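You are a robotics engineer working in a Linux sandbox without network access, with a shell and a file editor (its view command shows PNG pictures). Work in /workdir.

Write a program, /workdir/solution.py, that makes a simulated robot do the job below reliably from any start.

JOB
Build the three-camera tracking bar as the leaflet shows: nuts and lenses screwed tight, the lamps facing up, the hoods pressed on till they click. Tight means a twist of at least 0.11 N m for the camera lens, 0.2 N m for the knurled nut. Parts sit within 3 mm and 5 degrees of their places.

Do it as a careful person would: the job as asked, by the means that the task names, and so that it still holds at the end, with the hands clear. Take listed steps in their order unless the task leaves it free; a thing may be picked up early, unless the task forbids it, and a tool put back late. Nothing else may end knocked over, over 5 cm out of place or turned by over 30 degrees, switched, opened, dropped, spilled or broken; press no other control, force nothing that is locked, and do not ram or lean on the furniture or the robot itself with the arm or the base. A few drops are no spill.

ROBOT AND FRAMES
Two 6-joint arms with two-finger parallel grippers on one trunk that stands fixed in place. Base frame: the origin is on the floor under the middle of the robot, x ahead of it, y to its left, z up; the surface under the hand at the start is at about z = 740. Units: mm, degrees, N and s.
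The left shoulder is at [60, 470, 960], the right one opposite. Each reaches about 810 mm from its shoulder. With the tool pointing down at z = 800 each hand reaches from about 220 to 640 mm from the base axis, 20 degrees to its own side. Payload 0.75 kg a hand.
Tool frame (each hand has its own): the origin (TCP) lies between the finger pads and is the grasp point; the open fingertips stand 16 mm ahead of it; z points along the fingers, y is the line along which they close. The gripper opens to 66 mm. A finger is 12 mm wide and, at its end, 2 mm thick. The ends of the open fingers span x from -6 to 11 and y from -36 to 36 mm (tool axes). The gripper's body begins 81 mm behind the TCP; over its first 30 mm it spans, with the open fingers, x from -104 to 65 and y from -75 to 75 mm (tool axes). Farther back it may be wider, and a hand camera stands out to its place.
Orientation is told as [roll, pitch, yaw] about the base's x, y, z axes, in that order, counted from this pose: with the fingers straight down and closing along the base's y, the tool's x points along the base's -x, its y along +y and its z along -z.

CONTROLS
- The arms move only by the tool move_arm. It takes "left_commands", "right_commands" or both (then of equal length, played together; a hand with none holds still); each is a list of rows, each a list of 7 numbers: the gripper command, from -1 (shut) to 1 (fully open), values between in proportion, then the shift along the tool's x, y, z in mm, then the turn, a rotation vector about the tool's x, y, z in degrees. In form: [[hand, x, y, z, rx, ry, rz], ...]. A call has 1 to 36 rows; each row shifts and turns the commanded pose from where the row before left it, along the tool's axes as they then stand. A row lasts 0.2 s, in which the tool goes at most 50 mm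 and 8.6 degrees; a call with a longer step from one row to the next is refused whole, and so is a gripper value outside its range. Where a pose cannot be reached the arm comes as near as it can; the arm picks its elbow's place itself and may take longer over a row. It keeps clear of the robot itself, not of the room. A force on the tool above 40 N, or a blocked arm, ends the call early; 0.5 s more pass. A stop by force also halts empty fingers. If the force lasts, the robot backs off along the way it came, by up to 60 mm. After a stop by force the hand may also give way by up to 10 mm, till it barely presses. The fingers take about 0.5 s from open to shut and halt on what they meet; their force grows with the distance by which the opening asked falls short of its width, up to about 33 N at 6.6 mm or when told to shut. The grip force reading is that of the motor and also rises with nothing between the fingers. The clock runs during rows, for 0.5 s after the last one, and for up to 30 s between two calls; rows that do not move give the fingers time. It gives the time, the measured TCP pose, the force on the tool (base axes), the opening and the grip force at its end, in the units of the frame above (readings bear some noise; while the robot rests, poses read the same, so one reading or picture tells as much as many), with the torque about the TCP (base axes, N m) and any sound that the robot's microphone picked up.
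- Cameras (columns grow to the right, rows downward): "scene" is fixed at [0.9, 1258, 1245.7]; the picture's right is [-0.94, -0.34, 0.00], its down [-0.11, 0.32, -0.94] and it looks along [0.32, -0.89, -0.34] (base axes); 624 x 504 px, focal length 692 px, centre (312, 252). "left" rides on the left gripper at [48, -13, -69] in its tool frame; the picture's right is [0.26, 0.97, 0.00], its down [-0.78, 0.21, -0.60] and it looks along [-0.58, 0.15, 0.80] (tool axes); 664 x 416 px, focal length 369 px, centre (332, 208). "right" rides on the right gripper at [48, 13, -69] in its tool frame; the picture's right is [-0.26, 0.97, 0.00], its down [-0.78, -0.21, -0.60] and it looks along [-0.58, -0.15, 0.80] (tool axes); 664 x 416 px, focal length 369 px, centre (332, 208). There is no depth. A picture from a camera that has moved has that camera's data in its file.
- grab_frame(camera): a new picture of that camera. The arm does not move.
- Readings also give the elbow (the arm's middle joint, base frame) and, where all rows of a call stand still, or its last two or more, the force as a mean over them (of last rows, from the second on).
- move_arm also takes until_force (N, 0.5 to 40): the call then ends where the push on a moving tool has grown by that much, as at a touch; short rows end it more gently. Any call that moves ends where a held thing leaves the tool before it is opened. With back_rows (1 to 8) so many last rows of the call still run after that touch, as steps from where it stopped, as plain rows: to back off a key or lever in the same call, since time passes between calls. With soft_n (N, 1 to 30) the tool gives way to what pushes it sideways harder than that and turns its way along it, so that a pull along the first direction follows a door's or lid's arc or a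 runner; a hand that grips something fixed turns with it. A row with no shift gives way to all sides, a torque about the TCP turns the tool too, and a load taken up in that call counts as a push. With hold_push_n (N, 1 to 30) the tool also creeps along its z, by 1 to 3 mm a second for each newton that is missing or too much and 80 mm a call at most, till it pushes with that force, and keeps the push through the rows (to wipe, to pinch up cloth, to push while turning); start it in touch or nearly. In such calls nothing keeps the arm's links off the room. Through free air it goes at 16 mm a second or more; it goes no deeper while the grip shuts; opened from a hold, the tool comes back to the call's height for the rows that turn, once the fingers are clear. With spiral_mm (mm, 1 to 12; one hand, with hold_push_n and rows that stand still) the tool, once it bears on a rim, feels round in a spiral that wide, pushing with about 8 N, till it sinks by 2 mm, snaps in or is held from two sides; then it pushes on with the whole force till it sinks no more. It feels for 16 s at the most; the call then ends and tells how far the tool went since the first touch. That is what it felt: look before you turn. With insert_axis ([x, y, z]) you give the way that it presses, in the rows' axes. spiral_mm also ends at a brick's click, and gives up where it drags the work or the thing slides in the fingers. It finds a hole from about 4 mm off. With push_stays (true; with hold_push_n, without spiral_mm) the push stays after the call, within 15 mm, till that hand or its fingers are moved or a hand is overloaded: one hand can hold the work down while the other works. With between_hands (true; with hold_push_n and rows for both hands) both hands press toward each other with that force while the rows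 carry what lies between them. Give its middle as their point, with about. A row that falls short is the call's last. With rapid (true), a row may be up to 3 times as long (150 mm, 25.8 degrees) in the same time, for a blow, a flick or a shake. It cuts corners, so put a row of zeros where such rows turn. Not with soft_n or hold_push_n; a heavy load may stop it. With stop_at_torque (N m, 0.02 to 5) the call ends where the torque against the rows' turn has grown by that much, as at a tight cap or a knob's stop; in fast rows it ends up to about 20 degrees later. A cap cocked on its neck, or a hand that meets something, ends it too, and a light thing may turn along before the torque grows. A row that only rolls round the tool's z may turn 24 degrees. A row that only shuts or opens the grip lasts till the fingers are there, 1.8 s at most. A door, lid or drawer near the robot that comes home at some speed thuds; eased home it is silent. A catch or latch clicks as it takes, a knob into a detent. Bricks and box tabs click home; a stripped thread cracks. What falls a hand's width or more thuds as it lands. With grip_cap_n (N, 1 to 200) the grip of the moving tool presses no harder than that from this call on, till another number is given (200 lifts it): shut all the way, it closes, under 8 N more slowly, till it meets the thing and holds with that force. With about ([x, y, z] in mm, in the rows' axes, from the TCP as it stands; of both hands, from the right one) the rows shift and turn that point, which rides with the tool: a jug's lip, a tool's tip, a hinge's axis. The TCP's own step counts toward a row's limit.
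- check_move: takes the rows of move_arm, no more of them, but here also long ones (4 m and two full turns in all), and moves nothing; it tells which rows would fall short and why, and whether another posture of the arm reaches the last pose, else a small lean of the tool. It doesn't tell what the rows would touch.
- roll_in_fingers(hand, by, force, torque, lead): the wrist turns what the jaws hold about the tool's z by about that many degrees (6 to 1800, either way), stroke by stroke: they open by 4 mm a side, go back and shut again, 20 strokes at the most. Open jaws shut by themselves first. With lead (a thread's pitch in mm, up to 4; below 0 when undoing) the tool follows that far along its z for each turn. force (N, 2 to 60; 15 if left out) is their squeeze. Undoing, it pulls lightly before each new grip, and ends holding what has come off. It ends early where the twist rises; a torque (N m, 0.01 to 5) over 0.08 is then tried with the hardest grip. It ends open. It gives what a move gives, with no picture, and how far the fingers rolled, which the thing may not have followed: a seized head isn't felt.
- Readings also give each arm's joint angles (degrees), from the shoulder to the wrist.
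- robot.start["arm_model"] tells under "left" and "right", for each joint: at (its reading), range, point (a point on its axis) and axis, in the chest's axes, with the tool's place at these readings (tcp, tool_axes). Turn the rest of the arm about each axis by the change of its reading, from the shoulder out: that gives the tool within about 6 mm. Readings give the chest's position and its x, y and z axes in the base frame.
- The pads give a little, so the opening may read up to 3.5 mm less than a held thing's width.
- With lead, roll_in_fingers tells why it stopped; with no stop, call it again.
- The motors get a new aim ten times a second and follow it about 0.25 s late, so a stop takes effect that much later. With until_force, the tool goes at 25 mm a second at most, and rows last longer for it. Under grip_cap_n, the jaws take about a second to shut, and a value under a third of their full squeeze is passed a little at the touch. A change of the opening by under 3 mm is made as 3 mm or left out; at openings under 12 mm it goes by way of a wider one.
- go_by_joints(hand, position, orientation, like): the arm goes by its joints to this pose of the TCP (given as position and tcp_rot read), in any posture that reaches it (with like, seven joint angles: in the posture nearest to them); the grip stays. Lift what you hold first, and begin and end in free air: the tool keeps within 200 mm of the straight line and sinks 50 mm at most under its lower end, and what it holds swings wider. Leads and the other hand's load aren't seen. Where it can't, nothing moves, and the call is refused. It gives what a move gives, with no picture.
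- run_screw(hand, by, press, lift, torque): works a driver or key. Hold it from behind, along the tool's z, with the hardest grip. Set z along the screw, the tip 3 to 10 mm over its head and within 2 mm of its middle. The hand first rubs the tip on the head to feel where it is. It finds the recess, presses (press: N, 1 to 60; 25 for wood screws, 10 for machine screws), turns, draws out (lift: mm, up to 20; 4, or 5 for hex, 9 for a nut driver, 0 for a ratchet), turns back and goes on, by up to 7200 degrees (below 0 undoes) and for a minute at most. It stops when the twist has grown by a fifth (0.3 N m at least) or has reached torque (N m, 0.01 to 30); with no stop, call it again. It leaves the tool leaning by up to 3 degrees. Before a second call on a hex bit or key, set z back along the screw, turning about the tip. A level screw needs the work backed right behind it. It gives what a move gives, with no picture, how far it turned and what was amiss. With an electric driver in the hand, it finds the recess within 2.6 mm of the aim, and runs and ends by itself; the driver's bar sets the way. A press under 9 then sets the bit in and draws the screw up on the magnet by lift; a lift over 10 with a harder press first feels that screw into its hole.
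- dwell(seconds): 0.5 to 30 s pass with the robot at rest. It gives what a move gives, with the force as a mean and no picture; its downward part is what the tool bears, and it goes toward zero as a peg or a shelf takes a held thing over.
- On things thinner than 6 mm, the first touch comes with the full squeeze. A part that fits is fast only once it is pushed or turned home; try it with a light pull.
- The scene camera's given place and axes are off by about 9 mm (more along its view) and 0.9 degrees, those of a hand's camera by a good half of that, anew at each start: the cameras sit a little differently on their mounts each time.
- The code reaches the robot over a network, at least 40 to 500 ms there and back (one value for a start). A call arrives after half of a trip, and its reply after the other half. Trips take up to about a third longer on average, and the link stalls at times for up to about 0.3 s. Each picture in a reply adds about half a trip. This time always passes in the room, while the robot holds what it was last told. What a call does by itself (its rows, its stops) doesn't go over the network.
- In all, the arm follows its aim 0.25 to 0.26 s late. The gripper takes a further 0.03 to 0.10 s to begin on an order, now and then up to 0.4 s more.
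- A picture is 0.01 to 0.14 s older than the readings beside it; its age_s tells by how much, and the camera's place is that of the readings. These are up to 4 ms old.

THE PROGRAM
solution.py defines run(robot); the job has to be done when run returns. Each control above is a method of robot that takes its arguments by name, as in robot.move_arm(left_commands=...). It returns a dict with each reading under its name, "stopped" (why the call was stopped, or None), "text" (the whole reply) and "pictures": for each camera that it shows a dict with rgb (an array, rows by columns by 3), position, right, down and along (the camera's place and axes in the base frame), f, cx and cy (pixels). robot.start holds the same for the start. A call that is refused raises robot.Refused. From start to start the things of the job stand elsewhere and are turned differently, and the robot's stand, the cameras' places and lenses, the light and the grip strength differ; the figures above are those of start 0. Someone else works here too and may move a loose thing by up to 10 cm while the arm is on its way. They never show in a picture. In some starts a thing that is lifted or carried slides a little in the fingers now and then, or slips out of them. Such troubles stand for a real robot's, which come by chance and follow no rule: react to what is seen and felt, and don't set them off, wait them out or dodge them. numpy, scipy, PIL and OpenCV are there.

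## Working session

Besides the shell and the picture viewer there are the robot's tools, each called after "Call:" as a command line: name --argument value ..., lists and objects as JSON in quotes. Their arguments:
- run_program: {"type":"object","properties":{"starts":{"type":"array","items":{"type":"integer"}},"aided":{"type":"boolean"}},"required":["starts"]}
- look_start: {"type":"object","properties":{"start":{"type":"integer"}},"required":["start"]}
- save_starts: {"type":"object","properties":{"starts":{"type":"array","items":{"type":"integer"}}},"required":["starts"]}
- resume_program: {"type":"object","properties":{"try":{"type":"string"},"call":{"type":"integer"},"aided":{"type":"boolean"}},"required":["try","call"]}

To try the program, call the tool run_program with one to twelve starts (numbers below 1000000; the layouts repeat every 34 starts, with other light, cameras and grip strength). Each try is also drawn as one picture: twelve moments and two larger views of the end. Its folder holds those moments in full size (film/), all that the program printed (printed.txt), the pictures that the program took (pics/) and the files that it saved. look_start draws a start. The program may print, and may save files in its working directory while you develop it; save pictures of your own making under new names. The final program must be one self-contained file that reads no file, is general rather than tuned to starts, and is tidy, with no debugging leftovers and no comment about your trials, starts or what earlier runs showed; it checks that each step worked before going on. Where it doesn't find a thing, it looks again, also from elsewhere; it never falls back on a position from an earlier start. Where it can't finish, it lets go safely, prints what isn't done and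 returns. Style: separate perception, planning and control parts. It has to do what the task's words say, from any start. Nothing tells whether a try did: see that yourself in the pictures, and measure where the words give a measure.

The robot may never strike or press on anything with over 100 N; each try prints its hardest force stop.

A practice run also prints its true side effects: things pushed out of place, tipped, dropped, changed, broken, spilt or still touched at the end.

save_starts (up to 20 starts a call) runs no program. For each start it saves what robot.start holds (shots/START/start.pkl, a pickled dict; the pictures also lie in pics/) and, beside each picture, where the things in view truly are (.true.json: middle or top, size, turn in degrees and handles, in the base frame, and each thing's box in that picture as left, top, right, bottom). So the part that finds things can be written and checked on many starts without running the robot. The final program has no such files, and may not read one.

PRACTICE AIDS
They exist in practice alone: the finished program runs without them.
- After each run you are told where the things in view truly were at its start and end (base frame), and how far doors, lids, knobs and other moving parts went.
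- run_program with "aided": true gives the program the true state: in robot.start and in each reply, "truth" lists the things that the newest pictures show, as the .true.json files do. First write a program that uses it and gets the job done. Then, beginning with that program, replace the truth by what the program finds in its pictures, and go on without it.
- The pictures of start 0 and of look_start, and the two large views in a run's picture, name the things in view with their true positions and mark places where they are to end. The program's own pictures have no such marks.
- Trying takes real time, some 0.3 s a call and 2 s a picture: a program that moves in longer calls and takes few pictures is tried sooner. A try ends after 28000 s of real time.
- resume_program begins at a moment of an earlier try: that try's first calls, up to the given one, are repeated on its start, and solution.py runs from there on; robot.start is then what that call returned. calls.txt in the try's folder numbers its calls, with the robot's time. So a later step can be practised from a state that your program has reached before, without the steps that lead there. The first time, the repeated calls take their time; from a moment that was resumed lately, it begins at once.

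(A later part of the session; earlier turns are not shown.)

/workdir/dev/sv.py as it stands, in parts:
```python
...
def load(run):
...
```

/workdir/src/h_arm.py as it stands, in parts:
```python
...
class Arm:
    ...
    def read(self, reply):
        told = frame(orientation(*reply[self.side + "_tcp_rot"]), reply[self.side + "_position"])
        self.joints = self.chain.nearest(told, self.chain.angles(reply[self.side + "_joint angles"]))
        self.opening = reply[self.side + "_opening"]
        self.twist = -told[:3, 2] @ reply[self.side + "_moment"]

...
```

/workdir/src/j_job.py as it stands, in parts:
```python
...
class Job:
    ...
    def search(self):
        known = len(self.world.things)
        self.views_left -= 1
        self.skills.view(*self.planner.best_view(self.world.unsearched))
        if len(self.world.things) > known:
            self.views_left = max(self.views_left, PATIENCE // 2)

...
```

View /workdir/view/m.png

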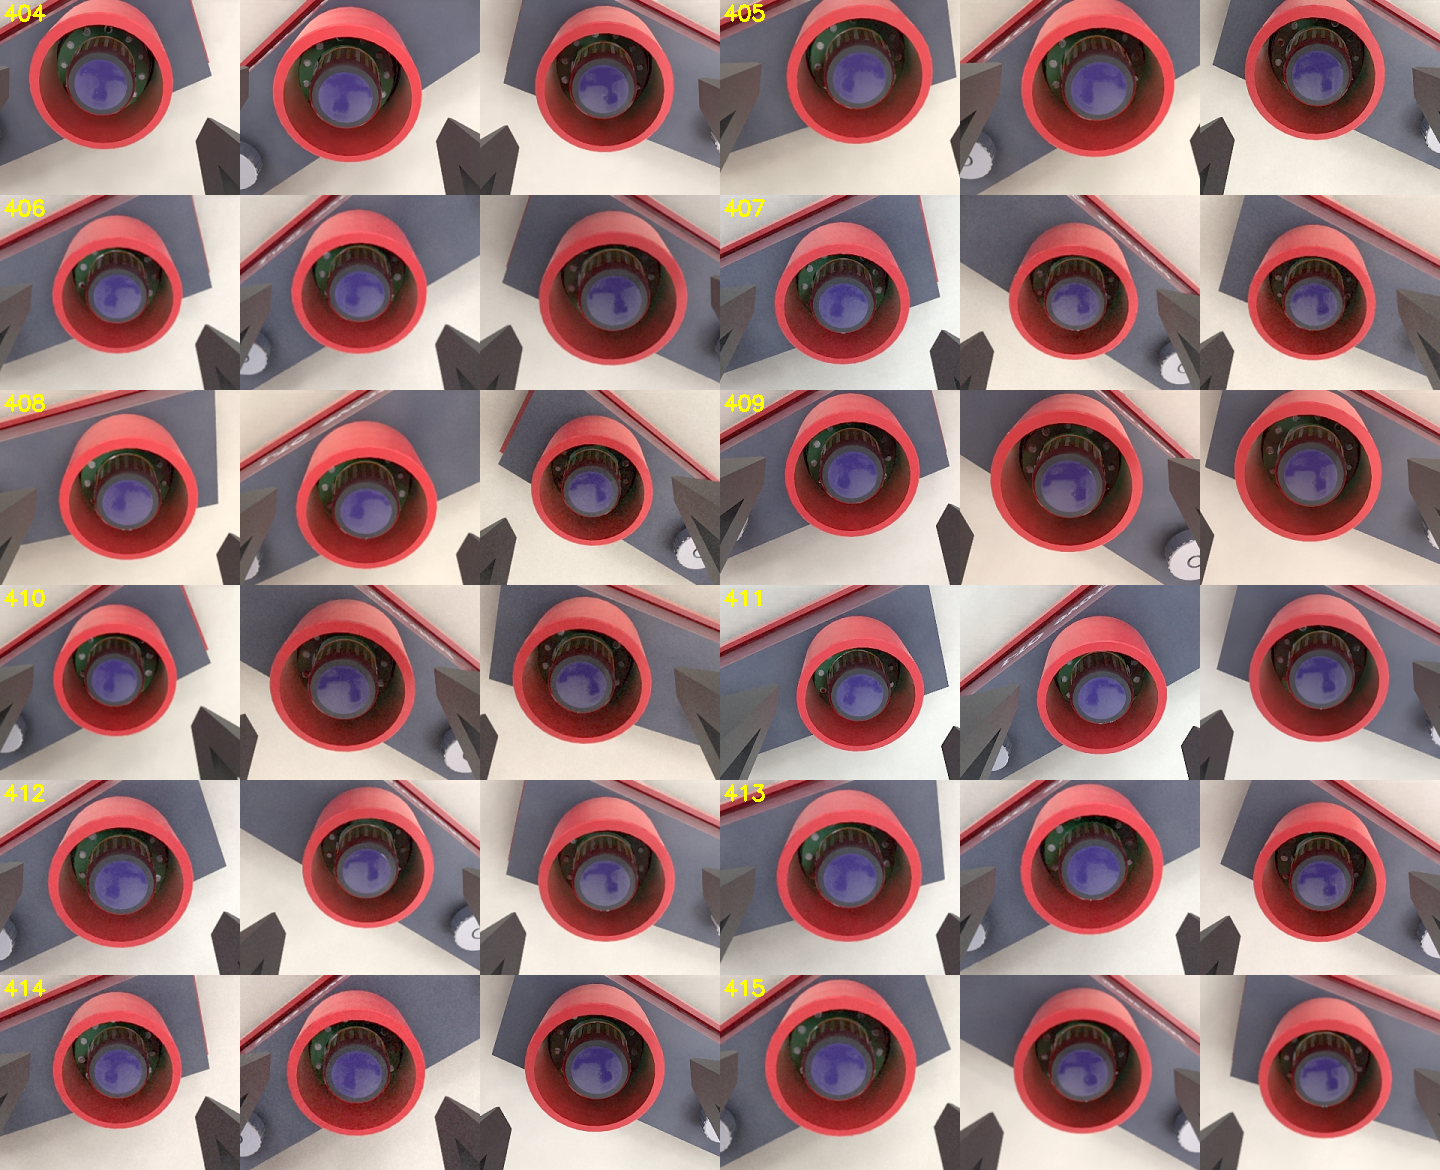

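```bash
cd /workdir; cat dev/n3.py; python dev/n3.py 046 | tail -25; python dev/n3.py 047 | tail -25; cat dev/lab.py | head -50
```

```text
import pickle,glob,os,re,collections,sys
for run in sorted(sum([glob.glob(f'/workdir/runs/{p}_start*') for p in sys.argv[1:]],[])):
    fs=sorted(glob.glob(run+'/looks/s*.pkl'),key=lambda f:int(os.path.basename(f)[1:-4]))[-30:];last={}
    for f in fs:
        for t in pickle.load(open(f,'rb'))[1]:
            if t['name']=='lamp ring' and t['centre'][2]>780 and t['centre'][2]<800: last[round(t['centre'][1]/80)]=(t['centre'][2],t['tilt'],t['foot_top_z'])
    tw=collections.defaultdict(list);kind=None
    for l in open(run+'/out.txt'):
        if 'FASTEN' in l: kind=l.split()[1]
        m=re.match(r' +tighten ([\d.]+)',l)
        if m: tw[kind].append(float(m[1]))
    print(run[-11:],[(v[0],v[1]) for v in last.values()],dict(tw))
46_start228 [(789.0, 0), (789.0, 0), (789.0, 0)] {'nut': [0.31, 0.33], 'lens': [0.23, 0.26, 0.25]}
46_start229 [(789.0, 0), (789.0, 0), (789.0, 0)] {'nut': [0.29, 0.38], 'lens': [0.21, 0.25, 0.33]}
46_start230 [(789.0, 0), (789.0, 0), (789.0, 0)] {'nut': [0.3, 0.29], 'lens': [0.26, 0.33, 0.25]}
46_start231 [(789.0, 0), (789.0, 0), (789.0, 0)] {'nut': [0.32, 0.33], 'lens': [0.29, 0.26, 0.29]}
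46_start232 [(789.0, 0), (789.0, 0), (789.0, 0), (789.0, 0)] {'nut': [0.34, 0.38], 'lens': [0.28, 0.26, 0.21]}
46_start233 [(789.0, 0), (789.0, 0), (789.0, 0)] {'nut': [0.38, 0.35], 'lens': [0.29, 0.34, 0.21]}
46_start234 [(789.0, 0), (789.0, 0), (789.0, 0)] {'nut': [0.32, 0.37], 'lens': [0.2, 0.2, 0.25]}
46_start235 [(789.0, 0), (789.0, 0), (789.0, 0)] {'nut': [0.37, 0.3], 'lens': [0.36, 0.26, 0.35]}
46_start236 [(789.0, 0), (789.0, 0), (789.0, 0)] {'nut': [0.34, 0.33], 'lens': [0.26, 0.22, 0.33]}
46_start237 [(789.0, 0), (789.0, 0), (789.0, 0)] {'nut': [0.36, 0.38], 'lens': [0.25, 0.29, 0.36]}
46_start251 [(789.0, 0), (789.0, 0), (789.0, 0)] {'nut': [0.29, 0.3], 'lens': [0.23, 0.28, 0.26]}
46_start260 [(789.0, 0), (789.0, 0), (789.0, 0)] {'nut': [0.33, 0.38], 'lens': [0.2, 0.23, 0.32]}
47_start238 [(789.0, 0), (789.0, 0), (789.0, 0)] {'nut': [0.33, 0.31], 'lens': [0.3, 0.21, 0.23]}
47_start239 [(789.0, 0), (789.0, 0), (789.0, 0)] {'nut': [0.34, 0.35], 'lens': [0.25, 0.23, 0.31]}
47_start240 [(789.0, 0), (789.0, 0), (789.0, 0)] {'nut': [0.35, 0.32], 'lens': [0.21, 0.25, 0.24]}
47_start241 [(789.0, 0), (789.0, 0), (789.0, 0)] {'nut': [0.37, 0.34], 'lens': [0.39, 0.21, 0.05, 0.2, 0.34]}
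47_start242 [(789.0, 0), (789.0, 0), (792.0, 1), (789.0, 0)] {'nut': [0.33, 0.32], 'lens': [0.28, 0.3, 0.29]}
47_start243 [(789.0, 0), (789.0, 0), (789.0, 0)] {'nut': [0.42, 0.41], 'lens': [0.34, 0.3, 0.21]}
47_start244 [(789.0, 0), (789.0, 0), (789.0, 0)] {'nut': [0.33, 0.31], 'lens': [0.2, 0.31, 0.2]}
47_start245 [(789.0, 0), (789.0, 0), (789.0, 0)] {'nut': [0.3, 0.28], 'lens': [0.27, 0.3, 0.28]}
47_start246 [(789.0, 0), (789.0, 0), (789.0, 0)] {'nut': [0.35, 0.39], 'lens': [0.23, 0.3, 0.26]}
47_start247 [(789.0, 0), (789.0, 0), (789.0, 0)] {'nut': [0.33, 0.37], 'lens': [0.35, 0.25, 0.2]}
47_start248 [] {'nut': [0.34, 0.39], 'lens': [0.28, 0.37]}
47_start249 [(789.0, 0), (789.0, 0), (789.0, 0)] {'nut': [0.32, 0.37], 'lens': [0.21, 0.26, 0.31]}
"offline access to saved job states"
import sys,pickle,json,glob,os,time;sys.path.insert(0,os.environ.get('SRC','/workdir/src'))
from j_job import *
import j_job
from PIL import Image
np.set_printoptions(precision=1,suppress=True,linewidth=220)
SH={k.name:k for k in (CHASSIS,COVER,*SMALL_KINDS)};SH.update({k.name+'.s':k.shape for k in list(SH.values())})
class U(pickle.Unpickler):
    def persistent_load(s,k): return None if k=='robot' else getattr(j_job,k[6:]) if k.startswith('class ') else SH[k]
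def state(run,n,d='state'): return U(open(f'/workdir/runs/{run}/{d}/{n}.pkl','rb')).load()
def shot(path):
    s=json.load(open(path+'.json'));s['rgb']=np.array(Image.open(path+'.png').convert('RGB'));return s
def picture(arm,s):
    arm.joints=arm.chain.nearest(camera_pose(s)@inverse(arm.calibration.given_mount),arm.posture(camera_pose(s)@inverse(arm.calibration.given_mount)))
    return Picture(s,arm.pose@arm.calibration.mount,finger_hulls(arm.pose,arm.opening))
def overlay(s,pic,items,name,k=2,crop=None):
    im=cv2.resize(s['rgb'][...,::-1],None,fx=k,fy=k,interpolation=cv2.INTER_CUBIC);back=inverse(pic.pose)
    for shape,pose,hid in items:
        e=Edges(pic,shape,back@pose,[(a,back@b) for a,b in hid])
        if not len(e.pixels): continue
        o,c=e.match(3)
        for p,ok in zip(e.pixels,(abs(o)<1.3)&(c>.3)): cv2.circle(im,tuple(np.round(((p+.5)*k-.5)*16).astype(int)),20,(0,255,255) if ok else (255,0,255),-1,cv2.LINE_AA,4)
    if crop: im=im[crop[1]*k:crop[3]*k,crop[0]*k:crop[2]*k]
    cv2.imwrite(name,im)
def looked(run,n):
    "job, arm, needed, shot, picture of a logged look (state from just before it)"
    job,arm,needed=state(run,n,'looks');s,truth=pickle.load(open(f'/workdir/runs/{run}/looks/s{n}.pkl','rb'))
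    class R:
        def grab_frame(_,camera): return {'pictures':{camera:s}}
    job.rig.robot=R();job.truth=truth
    return job,arm,needed,s
def rebuilt(job):
    "the bar's composite shape anew, after the shapes have changed"
    w=job.world;w.bar.shape=chassis_shape();w.__dict__.setdefault('open_slots',[]);w.__dict__.setdefault('disturbed',set());job.planner.__dict__.setdefault('used_spots',[]);[(s.__dict__.setdefault('turned',0),s.__dict__.setdefault('slack',3),s.__dict__.setdefault('filled',0),s.__dict__.setdefault('leeway',7)) for s in sum(job.steps,[])]
    for p in w.parts: p.shape=p.kind.shape
    for slot in w.fitted: w.bar.shape.include(slot.kind.shape,np.array([slot.x,0,slot.seat]))
    return job
def replay(run,n):
    job,arm,needed,s=looked(run,n);rebuilt(job);fits=[]
    import f_world,i_skills,e_finding
    def spy(*a,**k):
        f=e_finding.sight(*a,**k);fits.append(f);return f
    f_world.sight=i_skills.sight=spy;err=None
    try: job.skills.look(arm,*needed)
    except Setback as e: err=str(e)
    for t in job.world.things: t.fit=next((f for f in fits if f.pose is t.pose),None)
    return job,arm,needed,s,err,fits
def truth_of(job,t):
    c=[x for x in job.truth if x['name'].split()[-1]==t.kind.name.split()[-1]]
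    return min(c,key=lambda x:np.linalg.norm(np.array(x['centre'][:2])-t.middle[:2])) if c else None
```

View /workdir/runs/050_start410/film.png

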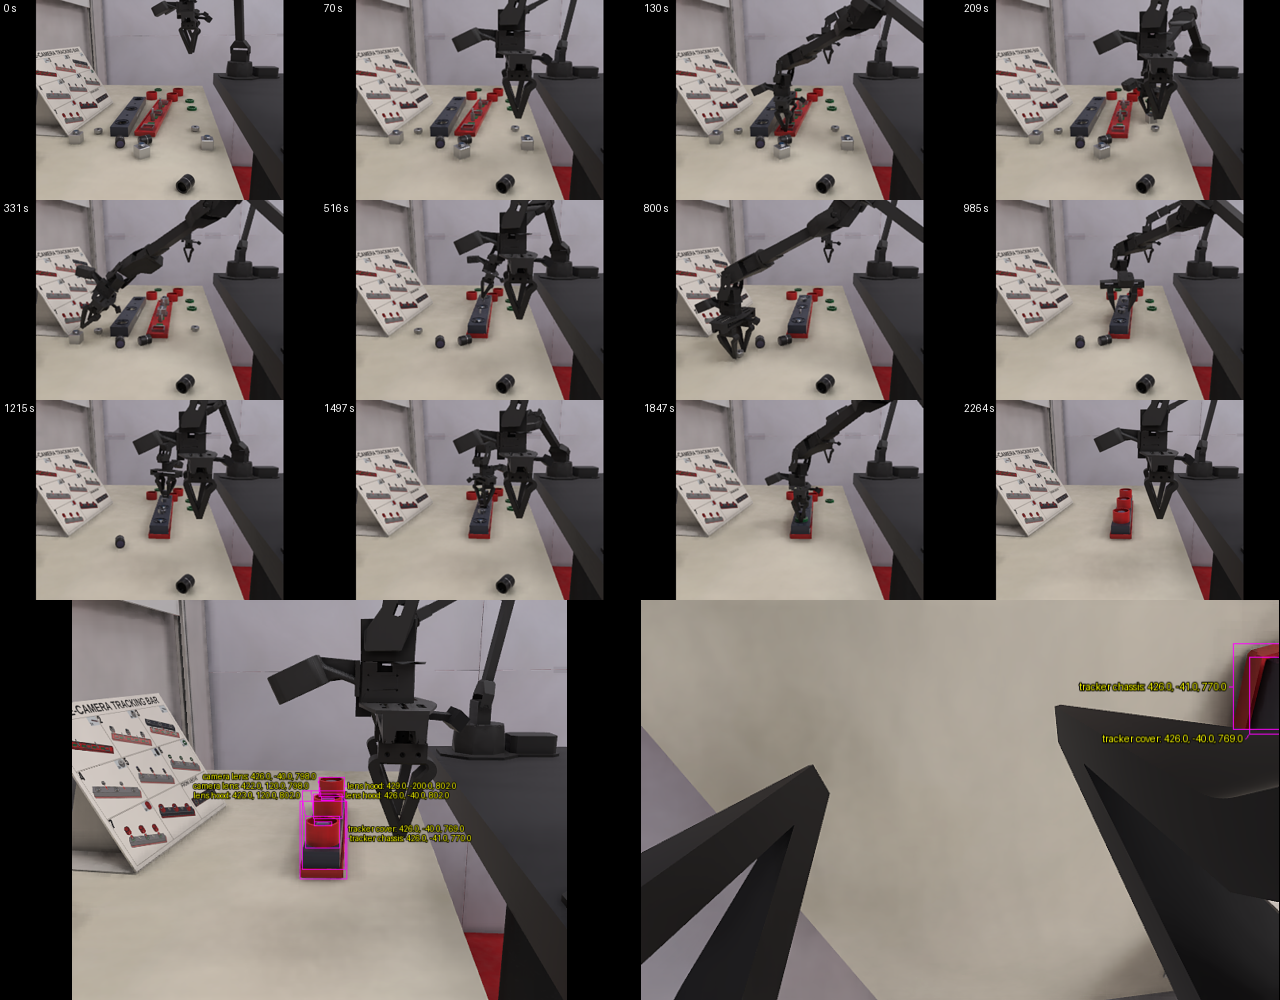

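```bash
cd /workdir; cat > dev/p1.py <<'E'
import glob,re,numpy as np,sys
rows=[]
for run in sorted(sum([glob.glob(f'/workdir/runs/{p}_start*') for p in sys.argv[1:]],[])):
    try: L=open(run+'/out.txt').read().split('\n')
    except: continue
    for i,l in enumerate(L[:-2]):
        if l.startswith('    look') and '; ring' in l and 'rel' in L[i+1] and 'held' not in L[i+1] and '|T' in l.split('; ring')[1]:
            T=re.search(r'\|T \[(.*?)\] y\S+ t(\d+)',l.split('; ring')[1]);z=float(T[1].split(',')[2]);t=int(T[2])
            m=re.search(r'rel \[(.*?)\] tilt ([\d.]+)',L[i+1]);p=list(map(float,m[1].split()));tilt=float(m[2])
            hi=p[2]+21.3*np.sin(np.radians(tilt))-44
            prev=re.search(r'rel \[(.*?)\] tilt ([\d.]+)',L[i-1])
            rows.append((z,t,round(hi,1),round(p[2]-44,1),tilt,run[-12:],l.split()[1],l.split()[2],p[:2],prev and (prev[1],prev[2])))
print(len(rows))
for r in sorted(rows):
    if r[0]!=789 or r[1]>1: print('PERCH',r)
s=np.array([r[2:5] for r in rows if r[0]==789 and r[1]<=1]);print(len(s),'seated: pct 10,50,75,90,95,100');print(np.percentile(s,[10,50,75,90,95,100],axis=0).round(1))
print(np.sort(s[:,0])[-30:])
E
python dev/p1.py 041 046 047 044 034 035
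```

```text
163
PERCH (791.0, 4, np.float64(2.1), 2.0, 0.3, '/035_start78', '939', 'r', [-160.1, 0.9], ('-160.2    1.7   47.1', '4.8'))
PERCH (791.0, 4, np.float64(2.2), 2.0, 0.5, '/034_start50', '871', 'r', [-160.2, 0.2], None)
PERCH (791.0, 4, np.float64(3.5), 3.2, 0.7, '/034_start39', '1011', 'l', [159.5, 0.1], ('159.6  -0.3  47.5', '2.0'))
PERCH (791.0, 4, np.float64(3.6), 3.3, 0.8, '/035_start70', '1033', 'l', [160.2, 0.2], ('160.5  -0.1  46.8', '0.6'))
PERCH (791.0, 4, np.float64(4.6), 2.4, 6.0, '046_start230', '1025', 'l', [160.7, 1.0], ('160.6   1.3  48. ', '1.4'))
PERCH (791.0, 5, np.float64(2.4), 2.1, 0.7, '/034_start51', '947', 'l', [0.6, 0.3], (' 0.2  0.6 47.1', '2.1'))
PERCH (791.0, 5, np.float64(3.1), 1.9, 3.1, '041_start220', '986', 'r', [-160.2, -1.5], ('-160.3   -2.5   47. ', '2.9'))
PERCH (791.0, 5, np.float64(4.3), 2.3, 5.4, '041_start226', '897', 'r', [-0.8, 0.7], ('-0.8  0.9 47.1', '2.2'))
PERCH (791.0, 5, np.float64(4.3), 3.9, 1.0, '/034_start51', '979', 'r', [-160.2, 1.0], ('-160.7    1.1   47.9', '1.8'))
PERCH (791.0, 5, np.float64(5.0), 3.0, 5.4, '041_start221', '929', 'r', [-0.7, 0.9], ('-0.7  1.5 47.3', '3.3'))
153 seated: pct 10,50,75,90,95,100
[[0.8 0.5 0.3]
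 [1.6 1.3 0.8]
 [2.  1.6 1.4]
 [2.5 2.  1.9]
 [2.7 2.6 2.2]
 [7.8 7.7 3.6]]
[2.1 2.1 2.2 2.2 2.2 2.2 2.3 2.3 2.3 2.4 2.4 2.4 2.5 2.5 2.5 2.5 2.5 2.6
 2.7 2.7 2.7 2.7 2.8 3.  3.2 3.3 3.4 4.2 5.3 7.8]
```

```bash
cd /workdir; python - <<'E'
import glob,json,os,numpy as np,cv2
run='runs/050_start413'
calls=[l.split() for l in open(run+'/calls.txt')]
g=[(int(c[0]),float(c[1])) for c in calls if c[3]=='grab_frame']
fs=sorted(glob.glob(run+'/pics/*.json'),key=lambda f:int(os.path.basename(f).split('_')[0]))
fs=[f for f in fs if not os.path.basename(f).startswith('000')]
for (n,t),f in list(zip(g,fs))[-55:]:
    s=json.load(open(f));sg=1 if 'left' in f else -1
    p,a,d,r=map(np.array,(s['position'],s['along'],s['down'],s['right']))
    R=np.c_[r,d,a]@np.array([[.26*sg,.97,0],[-.78,.21*sg,-.6],[-.58,.15*sg,.8]])
    tcp=p-R@[48,-13*sg,-69]
    print(n,t,os.path.basename(f)[:-5],tcp.round())
E
```

```text
799 1671.3 862_left [528. 338. 796.]
801 1678.8 864_left [540. 310. 816.]
809 1697.7 872_left [454.  39. 840.]
811 1700.8 874_left [450.  38. 825.]
816 1707.9 879_left [450.  38. 815.]
820 1713.9 884_left [448.  36. 859.]
822 1719.0 886_left [448.  36. 860.]
828 1731.0 892_left [447.  37. 806.]
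856 1796.7 920_left [446.  40. 810.]
885 1840.1 950_left [447.  45. 808.]
897 1857.7 962_left [447.  42. 857.]
900 1868.5 965_right [ 318. -220.  804.]
908 1887.1 973_right [296. -58. 809.]
910 1892.4 975_right [351.  -0. 787.]
916 1903.0 982_right [350.  -2. 805.]
919 1914.0 985_left [348.  -4. 799.]
925 1929.2 991_left [456. 199. 856.]
931 1938.7 997_left [458. 199. 838.]
944 1964.5 1010_left [458. 198. 804.]
948 1970.6 1014_left [457. 196. 849.]
951 1978.9 1017_right [ 412. -276.  804.]
959 1999.0 1025_right [454.  32. 856.]
962 2003.6 1029_right [451.  36. 848.]
976 2032.0 1043_right [452.  38. 812.]
980 2037.9 1047_right [441.  28. 846.]
982 2044.9 1049_right [ 368. -355.  811.]
991 2064.3 1058_right [ 441. -122.  853.]
994 2068.8 1061_right [ 441. -121.  842.]
1005 2088.7 1072_right [ 442. -121.  806.]
1009 2094.8 1076_right [ 440. -120.  849.]
1011 2100.2 1078_right [ 614. -170.  819.]
1016 2116.4 1084_right [278. -66. 811.]
1018 2121.7 1086_right [342. -12. 799.]
1024 2132.1 1092_right [329. -31. 815.]
1027 2143.7 1095_left [337.  -3. 812.]
1034 2161.5 1102_left [457. 199. 864.]
1037 2167.1 1105_left [459. 199. 830.]
1044 2180.2 1112_left [459. 199. 816.]
1048 2186.3 1116_left [457. 198. 857.]
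1050 2191.0 1118_left [456. 199. 856.]
1063 2216.8 1131_left [460. 197. 851.]
1066 2225.0 1135_right [ 477. -341.  810.]
1073 2243.8 1142_right [451.  34. 861.]
1079 2254.2 1148_right [451.  37. 835.]
1086 2267.4 1155_right [452.  35. 821.]
1090 2273.7 1159_right [437.  21. 851.]
1093 2284.9 1162_left [453.  44. 852.]
1107 2312.5 1176_left [451.  34. 855.]
1110 2323.0 1179_right [ 603. -334.  817.]
1115 2337.2 1184_right [ 442. -124.  869.]
1120 2345.9 1190_right [ 443. -123.  834.]
1127 2359.2 1197_right [ 444. -123.  818.]
1131 2365.5 1201_right [ 433. -121.  856.]
1133 2370.5 1203_right [ 440. -120.  862.]
1144 2392.7 1214_right [ 444. -119.  856.]
```

```bash
cd /workdir; cat >> dev/p1.py <<'E'
a=np.array([(r[0]!=789 or r[1]>1,r[2],r[3],r[4],float(r[9][0].split()[2])-44,float(r[9][1])) for r in rows if r[9] and r[2]<7])
P,S=a[a[:,0]==1],a[a[:,0]==0]
print(P.round(1));print('seated held height pct',np.percentile(S[:,4],[10,50,75,90,95,100]))
for name,f in (('highest',lambda x:x[:,1]),('held',lambda x:x[:,4]),('sum',lambda x:x[:,1]+x[:,4]),('h+.5held',lambda x:x[:,1]+.5*x[:,4])):
    print(name,[(round(v,1),round((f(S)>=v-1e-6).mean(),2)) for v in np.sort(f(P)).tolist()])
E
python dev/p1.py 041 046 047 044 034 035 | tail -16
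```

```text
[2.1 2.1 2.2 2.2 2.2 2.2 2.3 2.3 2.3 2.4 2.4 2.4 2.5 2.5 2.5 2.5 2.5 2.6
 2.7 2.7 2.7 2.7 2.8 3.  3.2 3.3 3.4 4.2 5.3 7.8]
[[1.  3.5 3.2 0.7 3.5 2. ]
 [1.  2.4 2.1 0.7 3.1 2.1]
 [1.  4.3 3.9 1.  3.9 1.8]
 [1.  3.6 3.3 0.8 2.8 0.6]
 [1.  2.1 2.  0.3 3.1 4.8]
 [1.  3.1 1.9 3.1 3.  2.9]
 [1.  5.  3.  5.4 3.3 3.3]
 [1.  4.3 2.3 5.4 3.1 2.2]
 [1.  4.6 2.4 6.  4.  1.4]]
seated held height pct [0.3 1.2 2.5 3.1 3.4 4.8]
highest [(2.1, np.float64(0.21)), (2.4, np.float64(0.13)), (3.1, np.float64(0.03)), (3.5, np.float64(0.01)), (3.6, np.float64(0.01)), (4.3, np.float64(0.01)), (4.3, np.float64(0.01)), (4.6, np.float64(0.01)), (5.0, np.float64(0.01))]
held [(2.8, np.float64(0.2)), (3.0, np.float64(0.15)), (3.1, np.float64(0.11)), (3.1, np.float64(0.11)), (3.1, np.float64(0.11)), (3.3, np.float64(0.09)), (3.5, np.float64(0.05)), (3.9, np.float64(0.04)), (4.0, np.float64(0.03))]
sum [(5.2, np.float64(0.11)), (5.5, np.float64(0.09)), (6.1, np.float64(0.05)), (6.4, np.float64(0.03)), (7.0, np.float64(0.02)), (7.4, np.float64(0.01)), (8.2, np.float64(0.01)), (8.3, np.float64(0.01)), (8.6, np.float64(0.0))]
h+.5held [(3.7, np.float64(0.11)), (4.0, np.float64(0.07)), (4.6, np.float64(0.05)), (5.0, np.float64(0.02)), (5.2, np.float64(0.02)), (5.9, np.float64(0.01)), (6.2, np.float64(0.01)), (6.6, np.float64(0.01)), (6.6, np.float64(0.01))]
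```

```bash
cd /workdir; python - <<'E'
import cv2,numpy as np
r='runs/050_start413/pics/'
ims=[]
for f in ('1014_left','1047_right','1076_right','1176_left'):
    im=cv2.imread(r+f+'.png');c=im[:260,160:500];c=(255*(c/np.percentile(im,97)).clip(0,1)**.65).astype('uint8')
    c=cv2.resize(c,None,fx=2,fy=2,interpolation=cv2.INTER_CUBIC);cv2.putText(c,f,(5,25),0,.8,(0,255,255),2);ims.append(c)
cv2.imwrite('view/r413.png',np.vstack([np.hstack(ims[:2]),np.hstack(ims[2:])]))
E
```

```text
(no output)
```

View /workdir/view/r413.png

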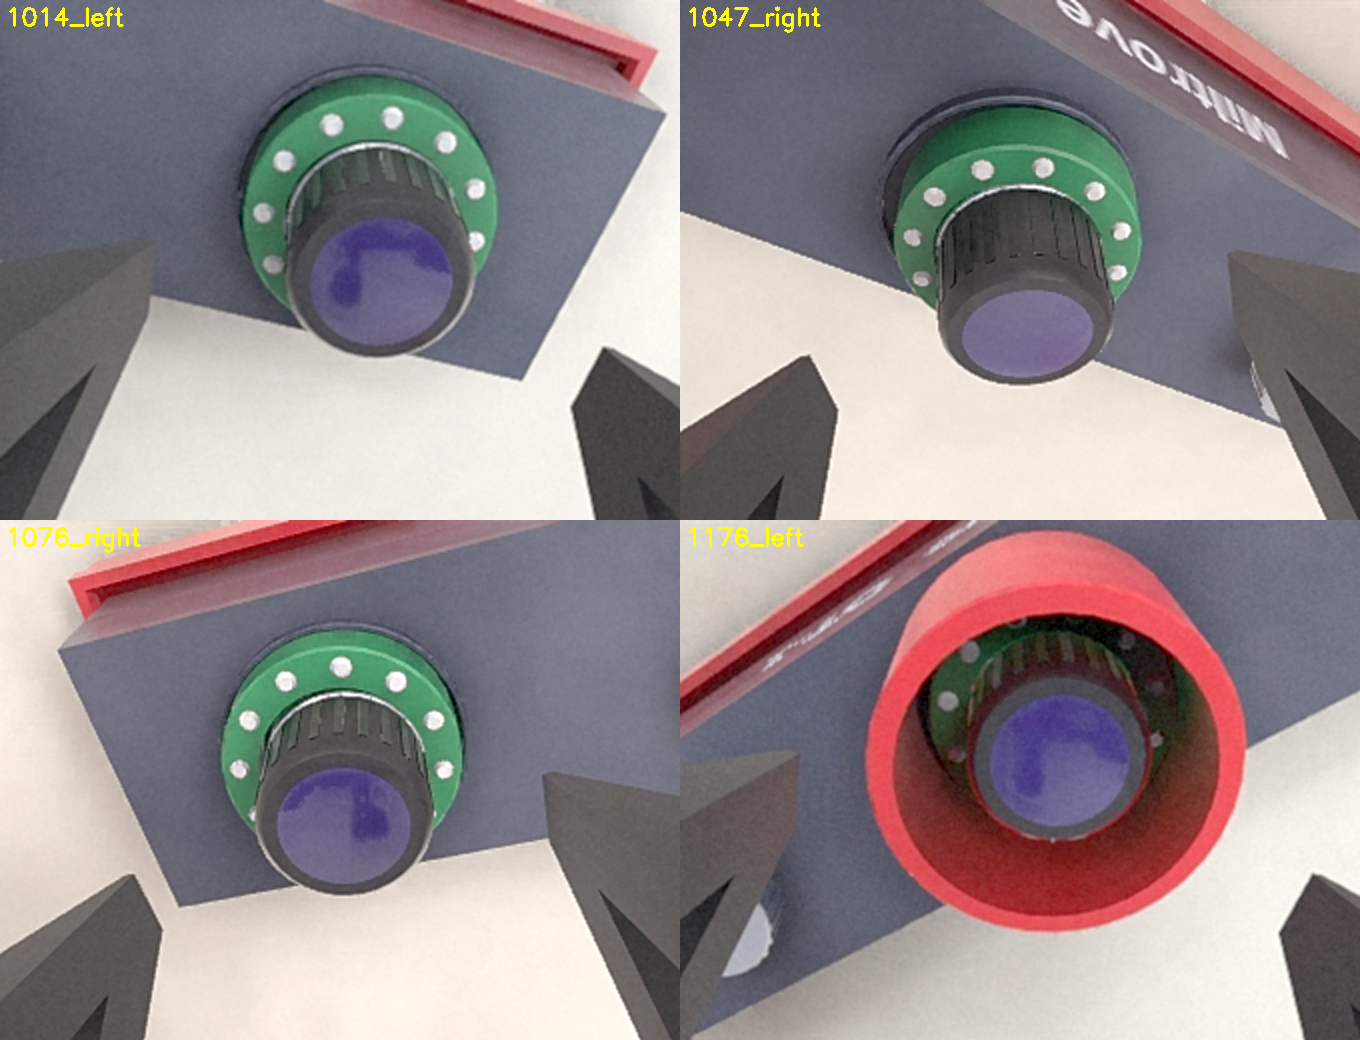

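```bash
cd /workdir; cat > dev/p2.py <<'E'
"the last picture of each ring after release, before its hood"
import glob,json,os,sys,numpy as np,cv2
rows=[]
for run in sorted(glob.glob('/workdir/runs/049_start*')+glob.glob('/workdir/runs/050_start*')):
    fs=sorted(glob.glob(run+'/pics/*_[lr]*.json'),key=lambda f:int(os.path.basename(f).split('_')[0]))[-85:]
    T=[]
    for f in fs:
        s=json.load(open(f));sg=1 if 'left' in f else -1
        p,a,d,r=map(np.array,(s['position'],s['along'],s['down'],s['right']))
        R=np.c_[r,d,a]@np.array([[.26*sg,.97,0],[-.78,.21*sg,-.6],[-.58,.15*sg,.8]]);T.append(p-R@[48,-13*sg,-69])
    got={}
    for i in range(2,len(fs)):
        if not(830<T[i][2]<865 and 790<T[i-1][2]<822 and np.linalg.norm(T[i][:2]-T[i-1][:2])<40): continue
        im=cv2.imread(fs[i][:-4]+'png');c=im.astype(float)+8;c/=np.percentile(c,90,axis=(0,1))
        g=(c[...,1]>1.35*c[...,2])&(c[...,1]>1.1*c[...,0]);g[260:]=0;g[:,:230]=0;g[:,440:]=0
        if g.sum()<2200: continue
        ys,xs=np.nonzero(g);x=int((np.percentile(xs,1)+np.percentile(xs,99))/2);y=max(0,int(np.percentile(ys,1))-18)
        crop=im[y:y+140,x-85:x+85];crop=(255*(crop/np.percentile(im,97)).clip(0,1)**.6).astype('uint8')
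        crop=cv2.resize(crop,(255,210),interpolation=cv2.INTER_CUBIC);cv2.putText(crop,run[-3:]+':'+os.path.basename(fs[i]).split('_')[0],(3,205),0,.5,(0,255,255),2)
        k=next((k for k in got if abs(k-T[i-1][1])<80),T[i-1][1]);got[k]=crop
    ims=[got[k] for k in sorted(got)[::-1]][:3];ims+=[np.zeros((210,255,3),'uint8')]*(3-len(ims));rows.append(np.hstack(ims))
for j in (0,1): cv2.imwrite(f'/workdir/view/rings{j}.png',np.vstack([np.hstack(rows[i:i+2]) for i in range(8*j,8*j+8,2)]))
E
python dev/p2.py
```

```text
(no output)
```

View /workdir/view/rings0.png

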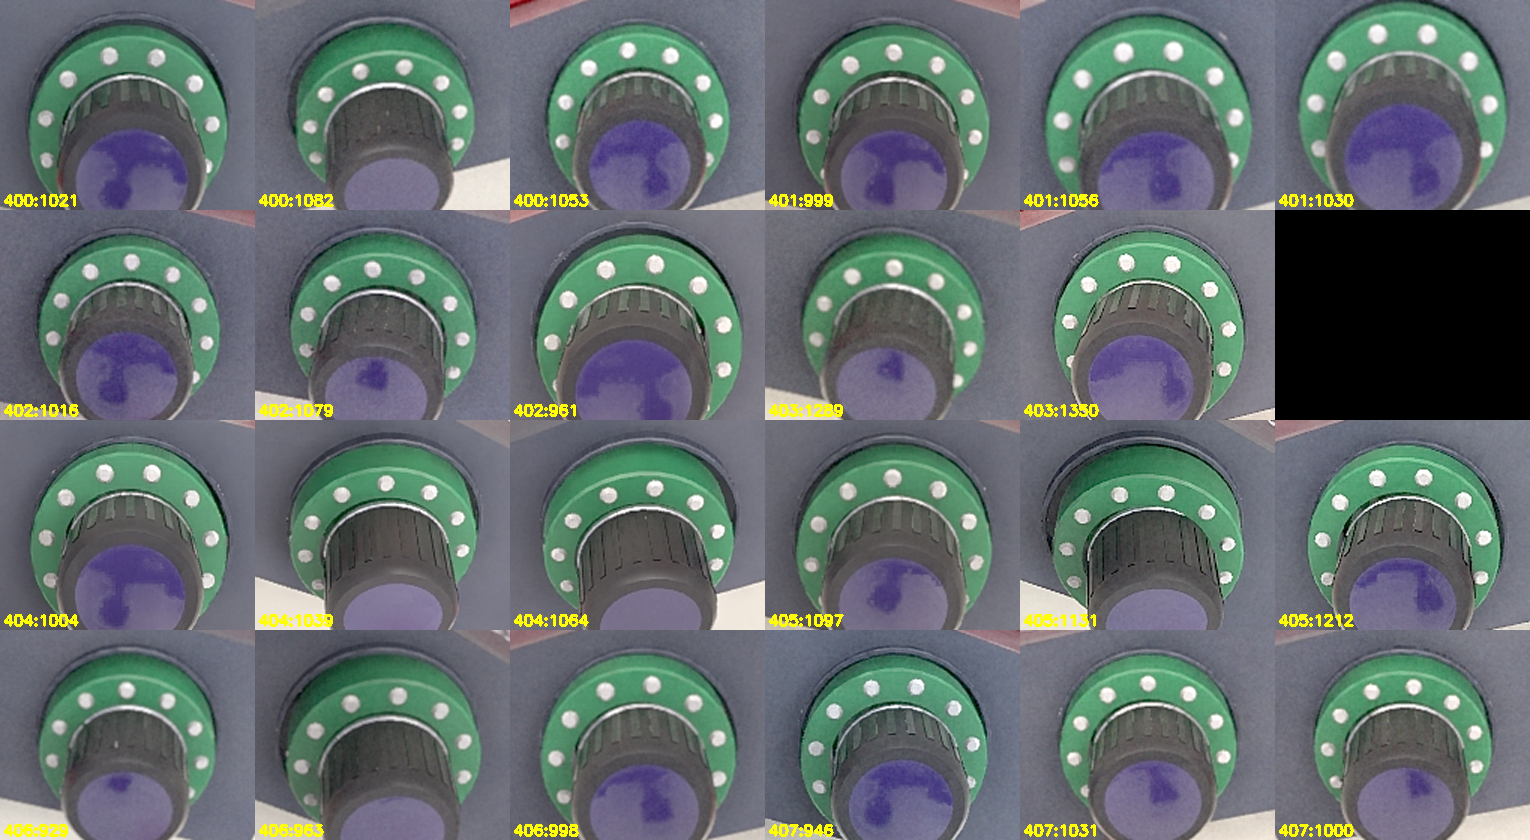

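View /workdir/view/rings1.png

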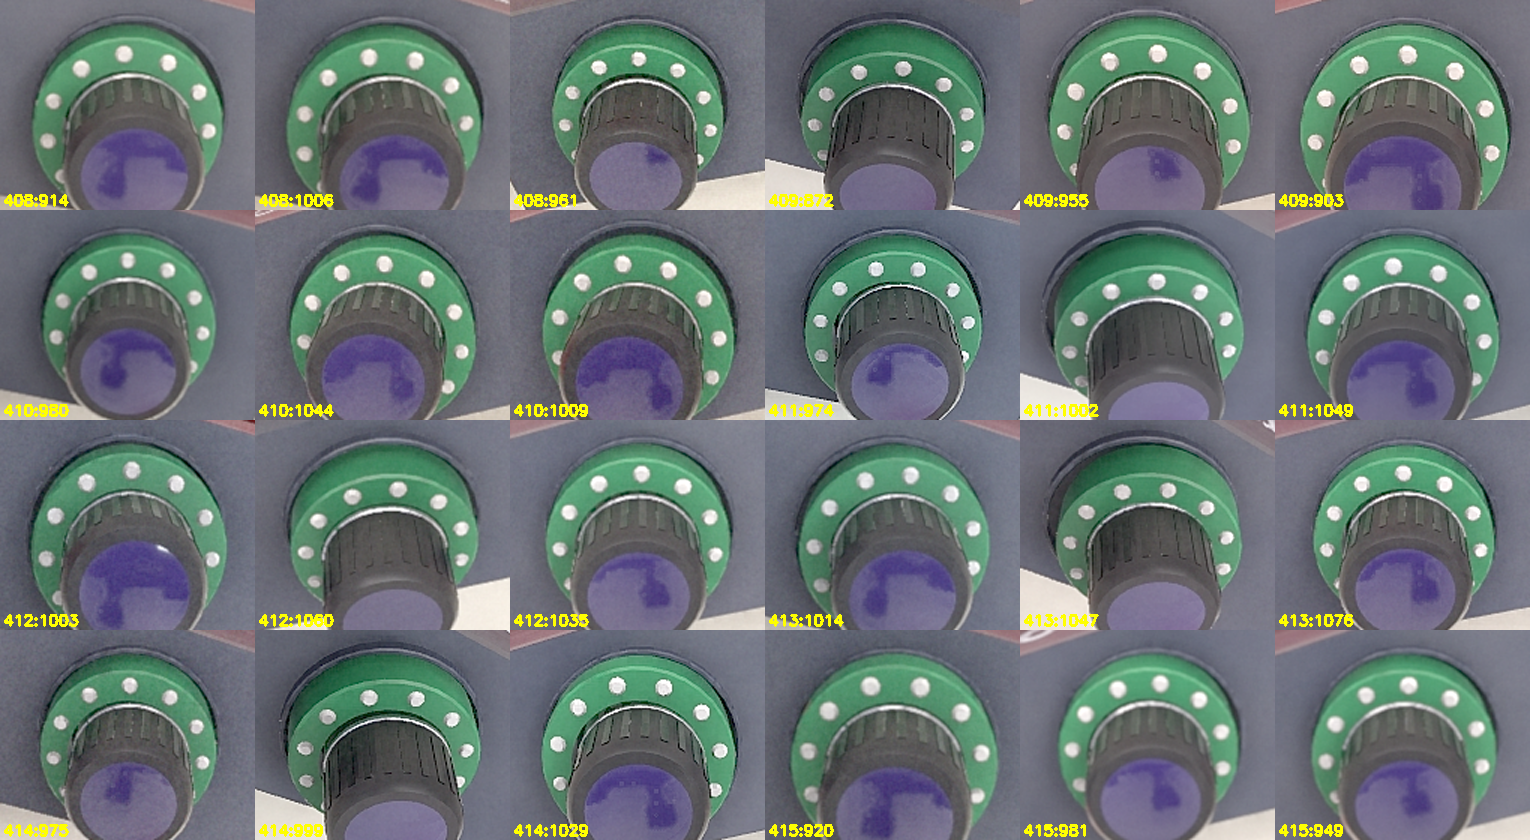

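```bash
cd /workdir; cmp solution.py backup/solution_c15a.py && echo same; cat > solution.py <<'E'
def run(robot):
    for thing in robot.start.get("truth") or []:
        print(thing["name"], thing["centre"], "tilt", thing["tilt"], thing.get("foot_top_z"))
E
sed -n 1107p runs/050_start413/calls.txt
```

```text
same
1107 2312.5 s grab_frame
```

Call:
resume_program --try "050_start413" --call 1107 --aided true

```text
start 413: the program ran to its end; ended at 2313 s after 0 calls; force stops 0; side effects: none; picture: runs/051_start413/film.png
truly, at the start (base frame, mm): tracker chassis middle [480.0, 50.0, 770.0], turned -90.0 degrees; tracker cover middle [598.0, 129.0, 758.0], turned 87.0 degrees; tracker camera middle [583.0, 389.0, 758.0], turned 6.0 degrees; lamp ring middle [315.0, -216.0, 745.0], turned 109.0 degrees; tracker camera middle [341.0, 41.0, 758.0], turned 57.0 degrees; lamp ring middle [429.0, -253.0, 745.0], turned 32.0 degrees; tracker camera middle [400.0, 197.0, 758.0], turned 167.0 degrees; lamp ring middle [371.0, -354.0, 745.0], turned -30.0 degrees; camera lens middle [306.0, 287.0, 754.0], turned -180.0 degrees; lens hood middle [382.0, -125.0, 758.0], turned -147.0 degrees; camera lens middle [672.0, 94.0, 754.0], turned -86.0 degrees; lens hood middle [637.0, -151.0, 758.0], turned 169.0 degrees; camera lens middle [419.0, 341.0, 754.0], turned 33.0 degrees; lens hood middle [612.0, -323.0, 758.0], turned 130.0 degrees; knurled nut middle [367.0, 117.0, 748.0], turned 69.0 degrees; knurled nut middle [362.0, 285.0, 748.0], turned -94.0 degrees
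truly, at the end (base frame, mm): tracker chassis middle [450.0, 41.0, 770.0], turned -93.0 degrees; tracker cover middle [451.0, 40.0, 769.0], turned 87.0 degrees; lamp ring middle [451.0, 41.0, 791.0], turned 47.0 degrees; lamp ring middle [443.0, -120.0, 789.0], turned -46.0 degrees; camera lens middle [443.0, -120.0, 798.0], turned 32.0 degrees; lens hood middle [451.0, 40.0, 802.0], turned -143.0 degrees; camera lens middle [451.0, 41.0, 798.0], turned -173.0 degrees; lens hood middle [459.0, 199.0, 802.0], turned -101.0 degrees; camera lens middle [458.0, 200.0, 798.0], turned -156.0 degrees; lens hood middle [612.0, -323.0, 758.0], turned 130.0 degrees; knurled nut middle [446.0, -39.0, 792.0], turned 51.0 degrees; knurled nut middle [454.0, 121.0, 792.0], turned -93.0 degrees; tracker leaflet middle [837.0, 104.0, 873.0], turned -96.0 degrees
tracker chassis [450.0, 41.0, 770.0] tilt 0 [740.0, 800.0]
tracker cover [451.0, 40.0, 769.0] tilt 0 [751.0, 787.0]
tracker camera [451.0, 41.0, 769.0] tilt 0 [751.0, 788.0]
lamp ring [459.0, 200.0, 789.0] tilt 0 [784.0, 795.0]
tracker camera [443.0, -120.0, 769.0] tilt 0 [751.0, 788.0]
lamp ring [451.0, 41.0, 791.0] tilt 4 [783.0, 799.0]
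tracker camera [458.0, 200.0, 769.0] tilt 0 [751.0, 788.0]
lamp ring [443.0, -120.0, 789.0] tilt 0 [784.0, 795.0]
camera lens [443.0, -120.0, 798.0] tilt 0 [781.0, 815.0]
lens hood [451.0, 40.0, 802.0] tilt 0 [784.0, 820.0]
camera lens [451.0, 41.0, 798.0] tilt 0 [781.0, 815.0]
lens hood [459.0, 199.0, 802.0] tilt 0 [784.0, 820.0]
camera lens [458.0, 200.0, 798.0] tilt 0 [781.0, 816.0]
lens hood [612.0, -323.0, 758.0] tilt 0 [740.0, 776.0]
knurled nut [446.0, -39.0, 792.0] tilt 0 [784.0, 800.0]
knurled nut [454.0, 121.0, 792.0] tilt 0 [784.0, 800.0]
```

```bash
cd /workdir; cp backup/solution_c15a.py solution.py; cmp solution.py runs/050_start413/solution.py && echo "restored: identical to the tested program"
```

```text
restored: identical to the tested program
```

```bash
cd /workdir; cmp solution.py runs/050_start415/solution.py && cmp solution.py runs/049_start400/solution.py && echo identical; grep -n "open(\|pickle\|truth\|RESUME\|imwrite\|imread\|np.load\|np.save" solution.py; grep -n -i "#.*\(trial\|start [0-9]\|run [0-9]\|debug\|todo\)" solution.py; grep -n "^import\|^from" solution.py; python -c "
import runpy;print(callable(runpy.run_path('solution.py')['run']))"; grep -c "slipped" runs/049_*/printed.txt runs/050_*/printed.txt | grep -v ":0"
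```

```text
identical
8:import copy
9:import itertools
11:import cv2
12:import numpy as np
13:from scipy import ndimage, optimize
14:from scipy.spatial.transform import Rotation
True
runs/050_start408/printed.txt:1
runs/050_start412/printed.txt:2
```

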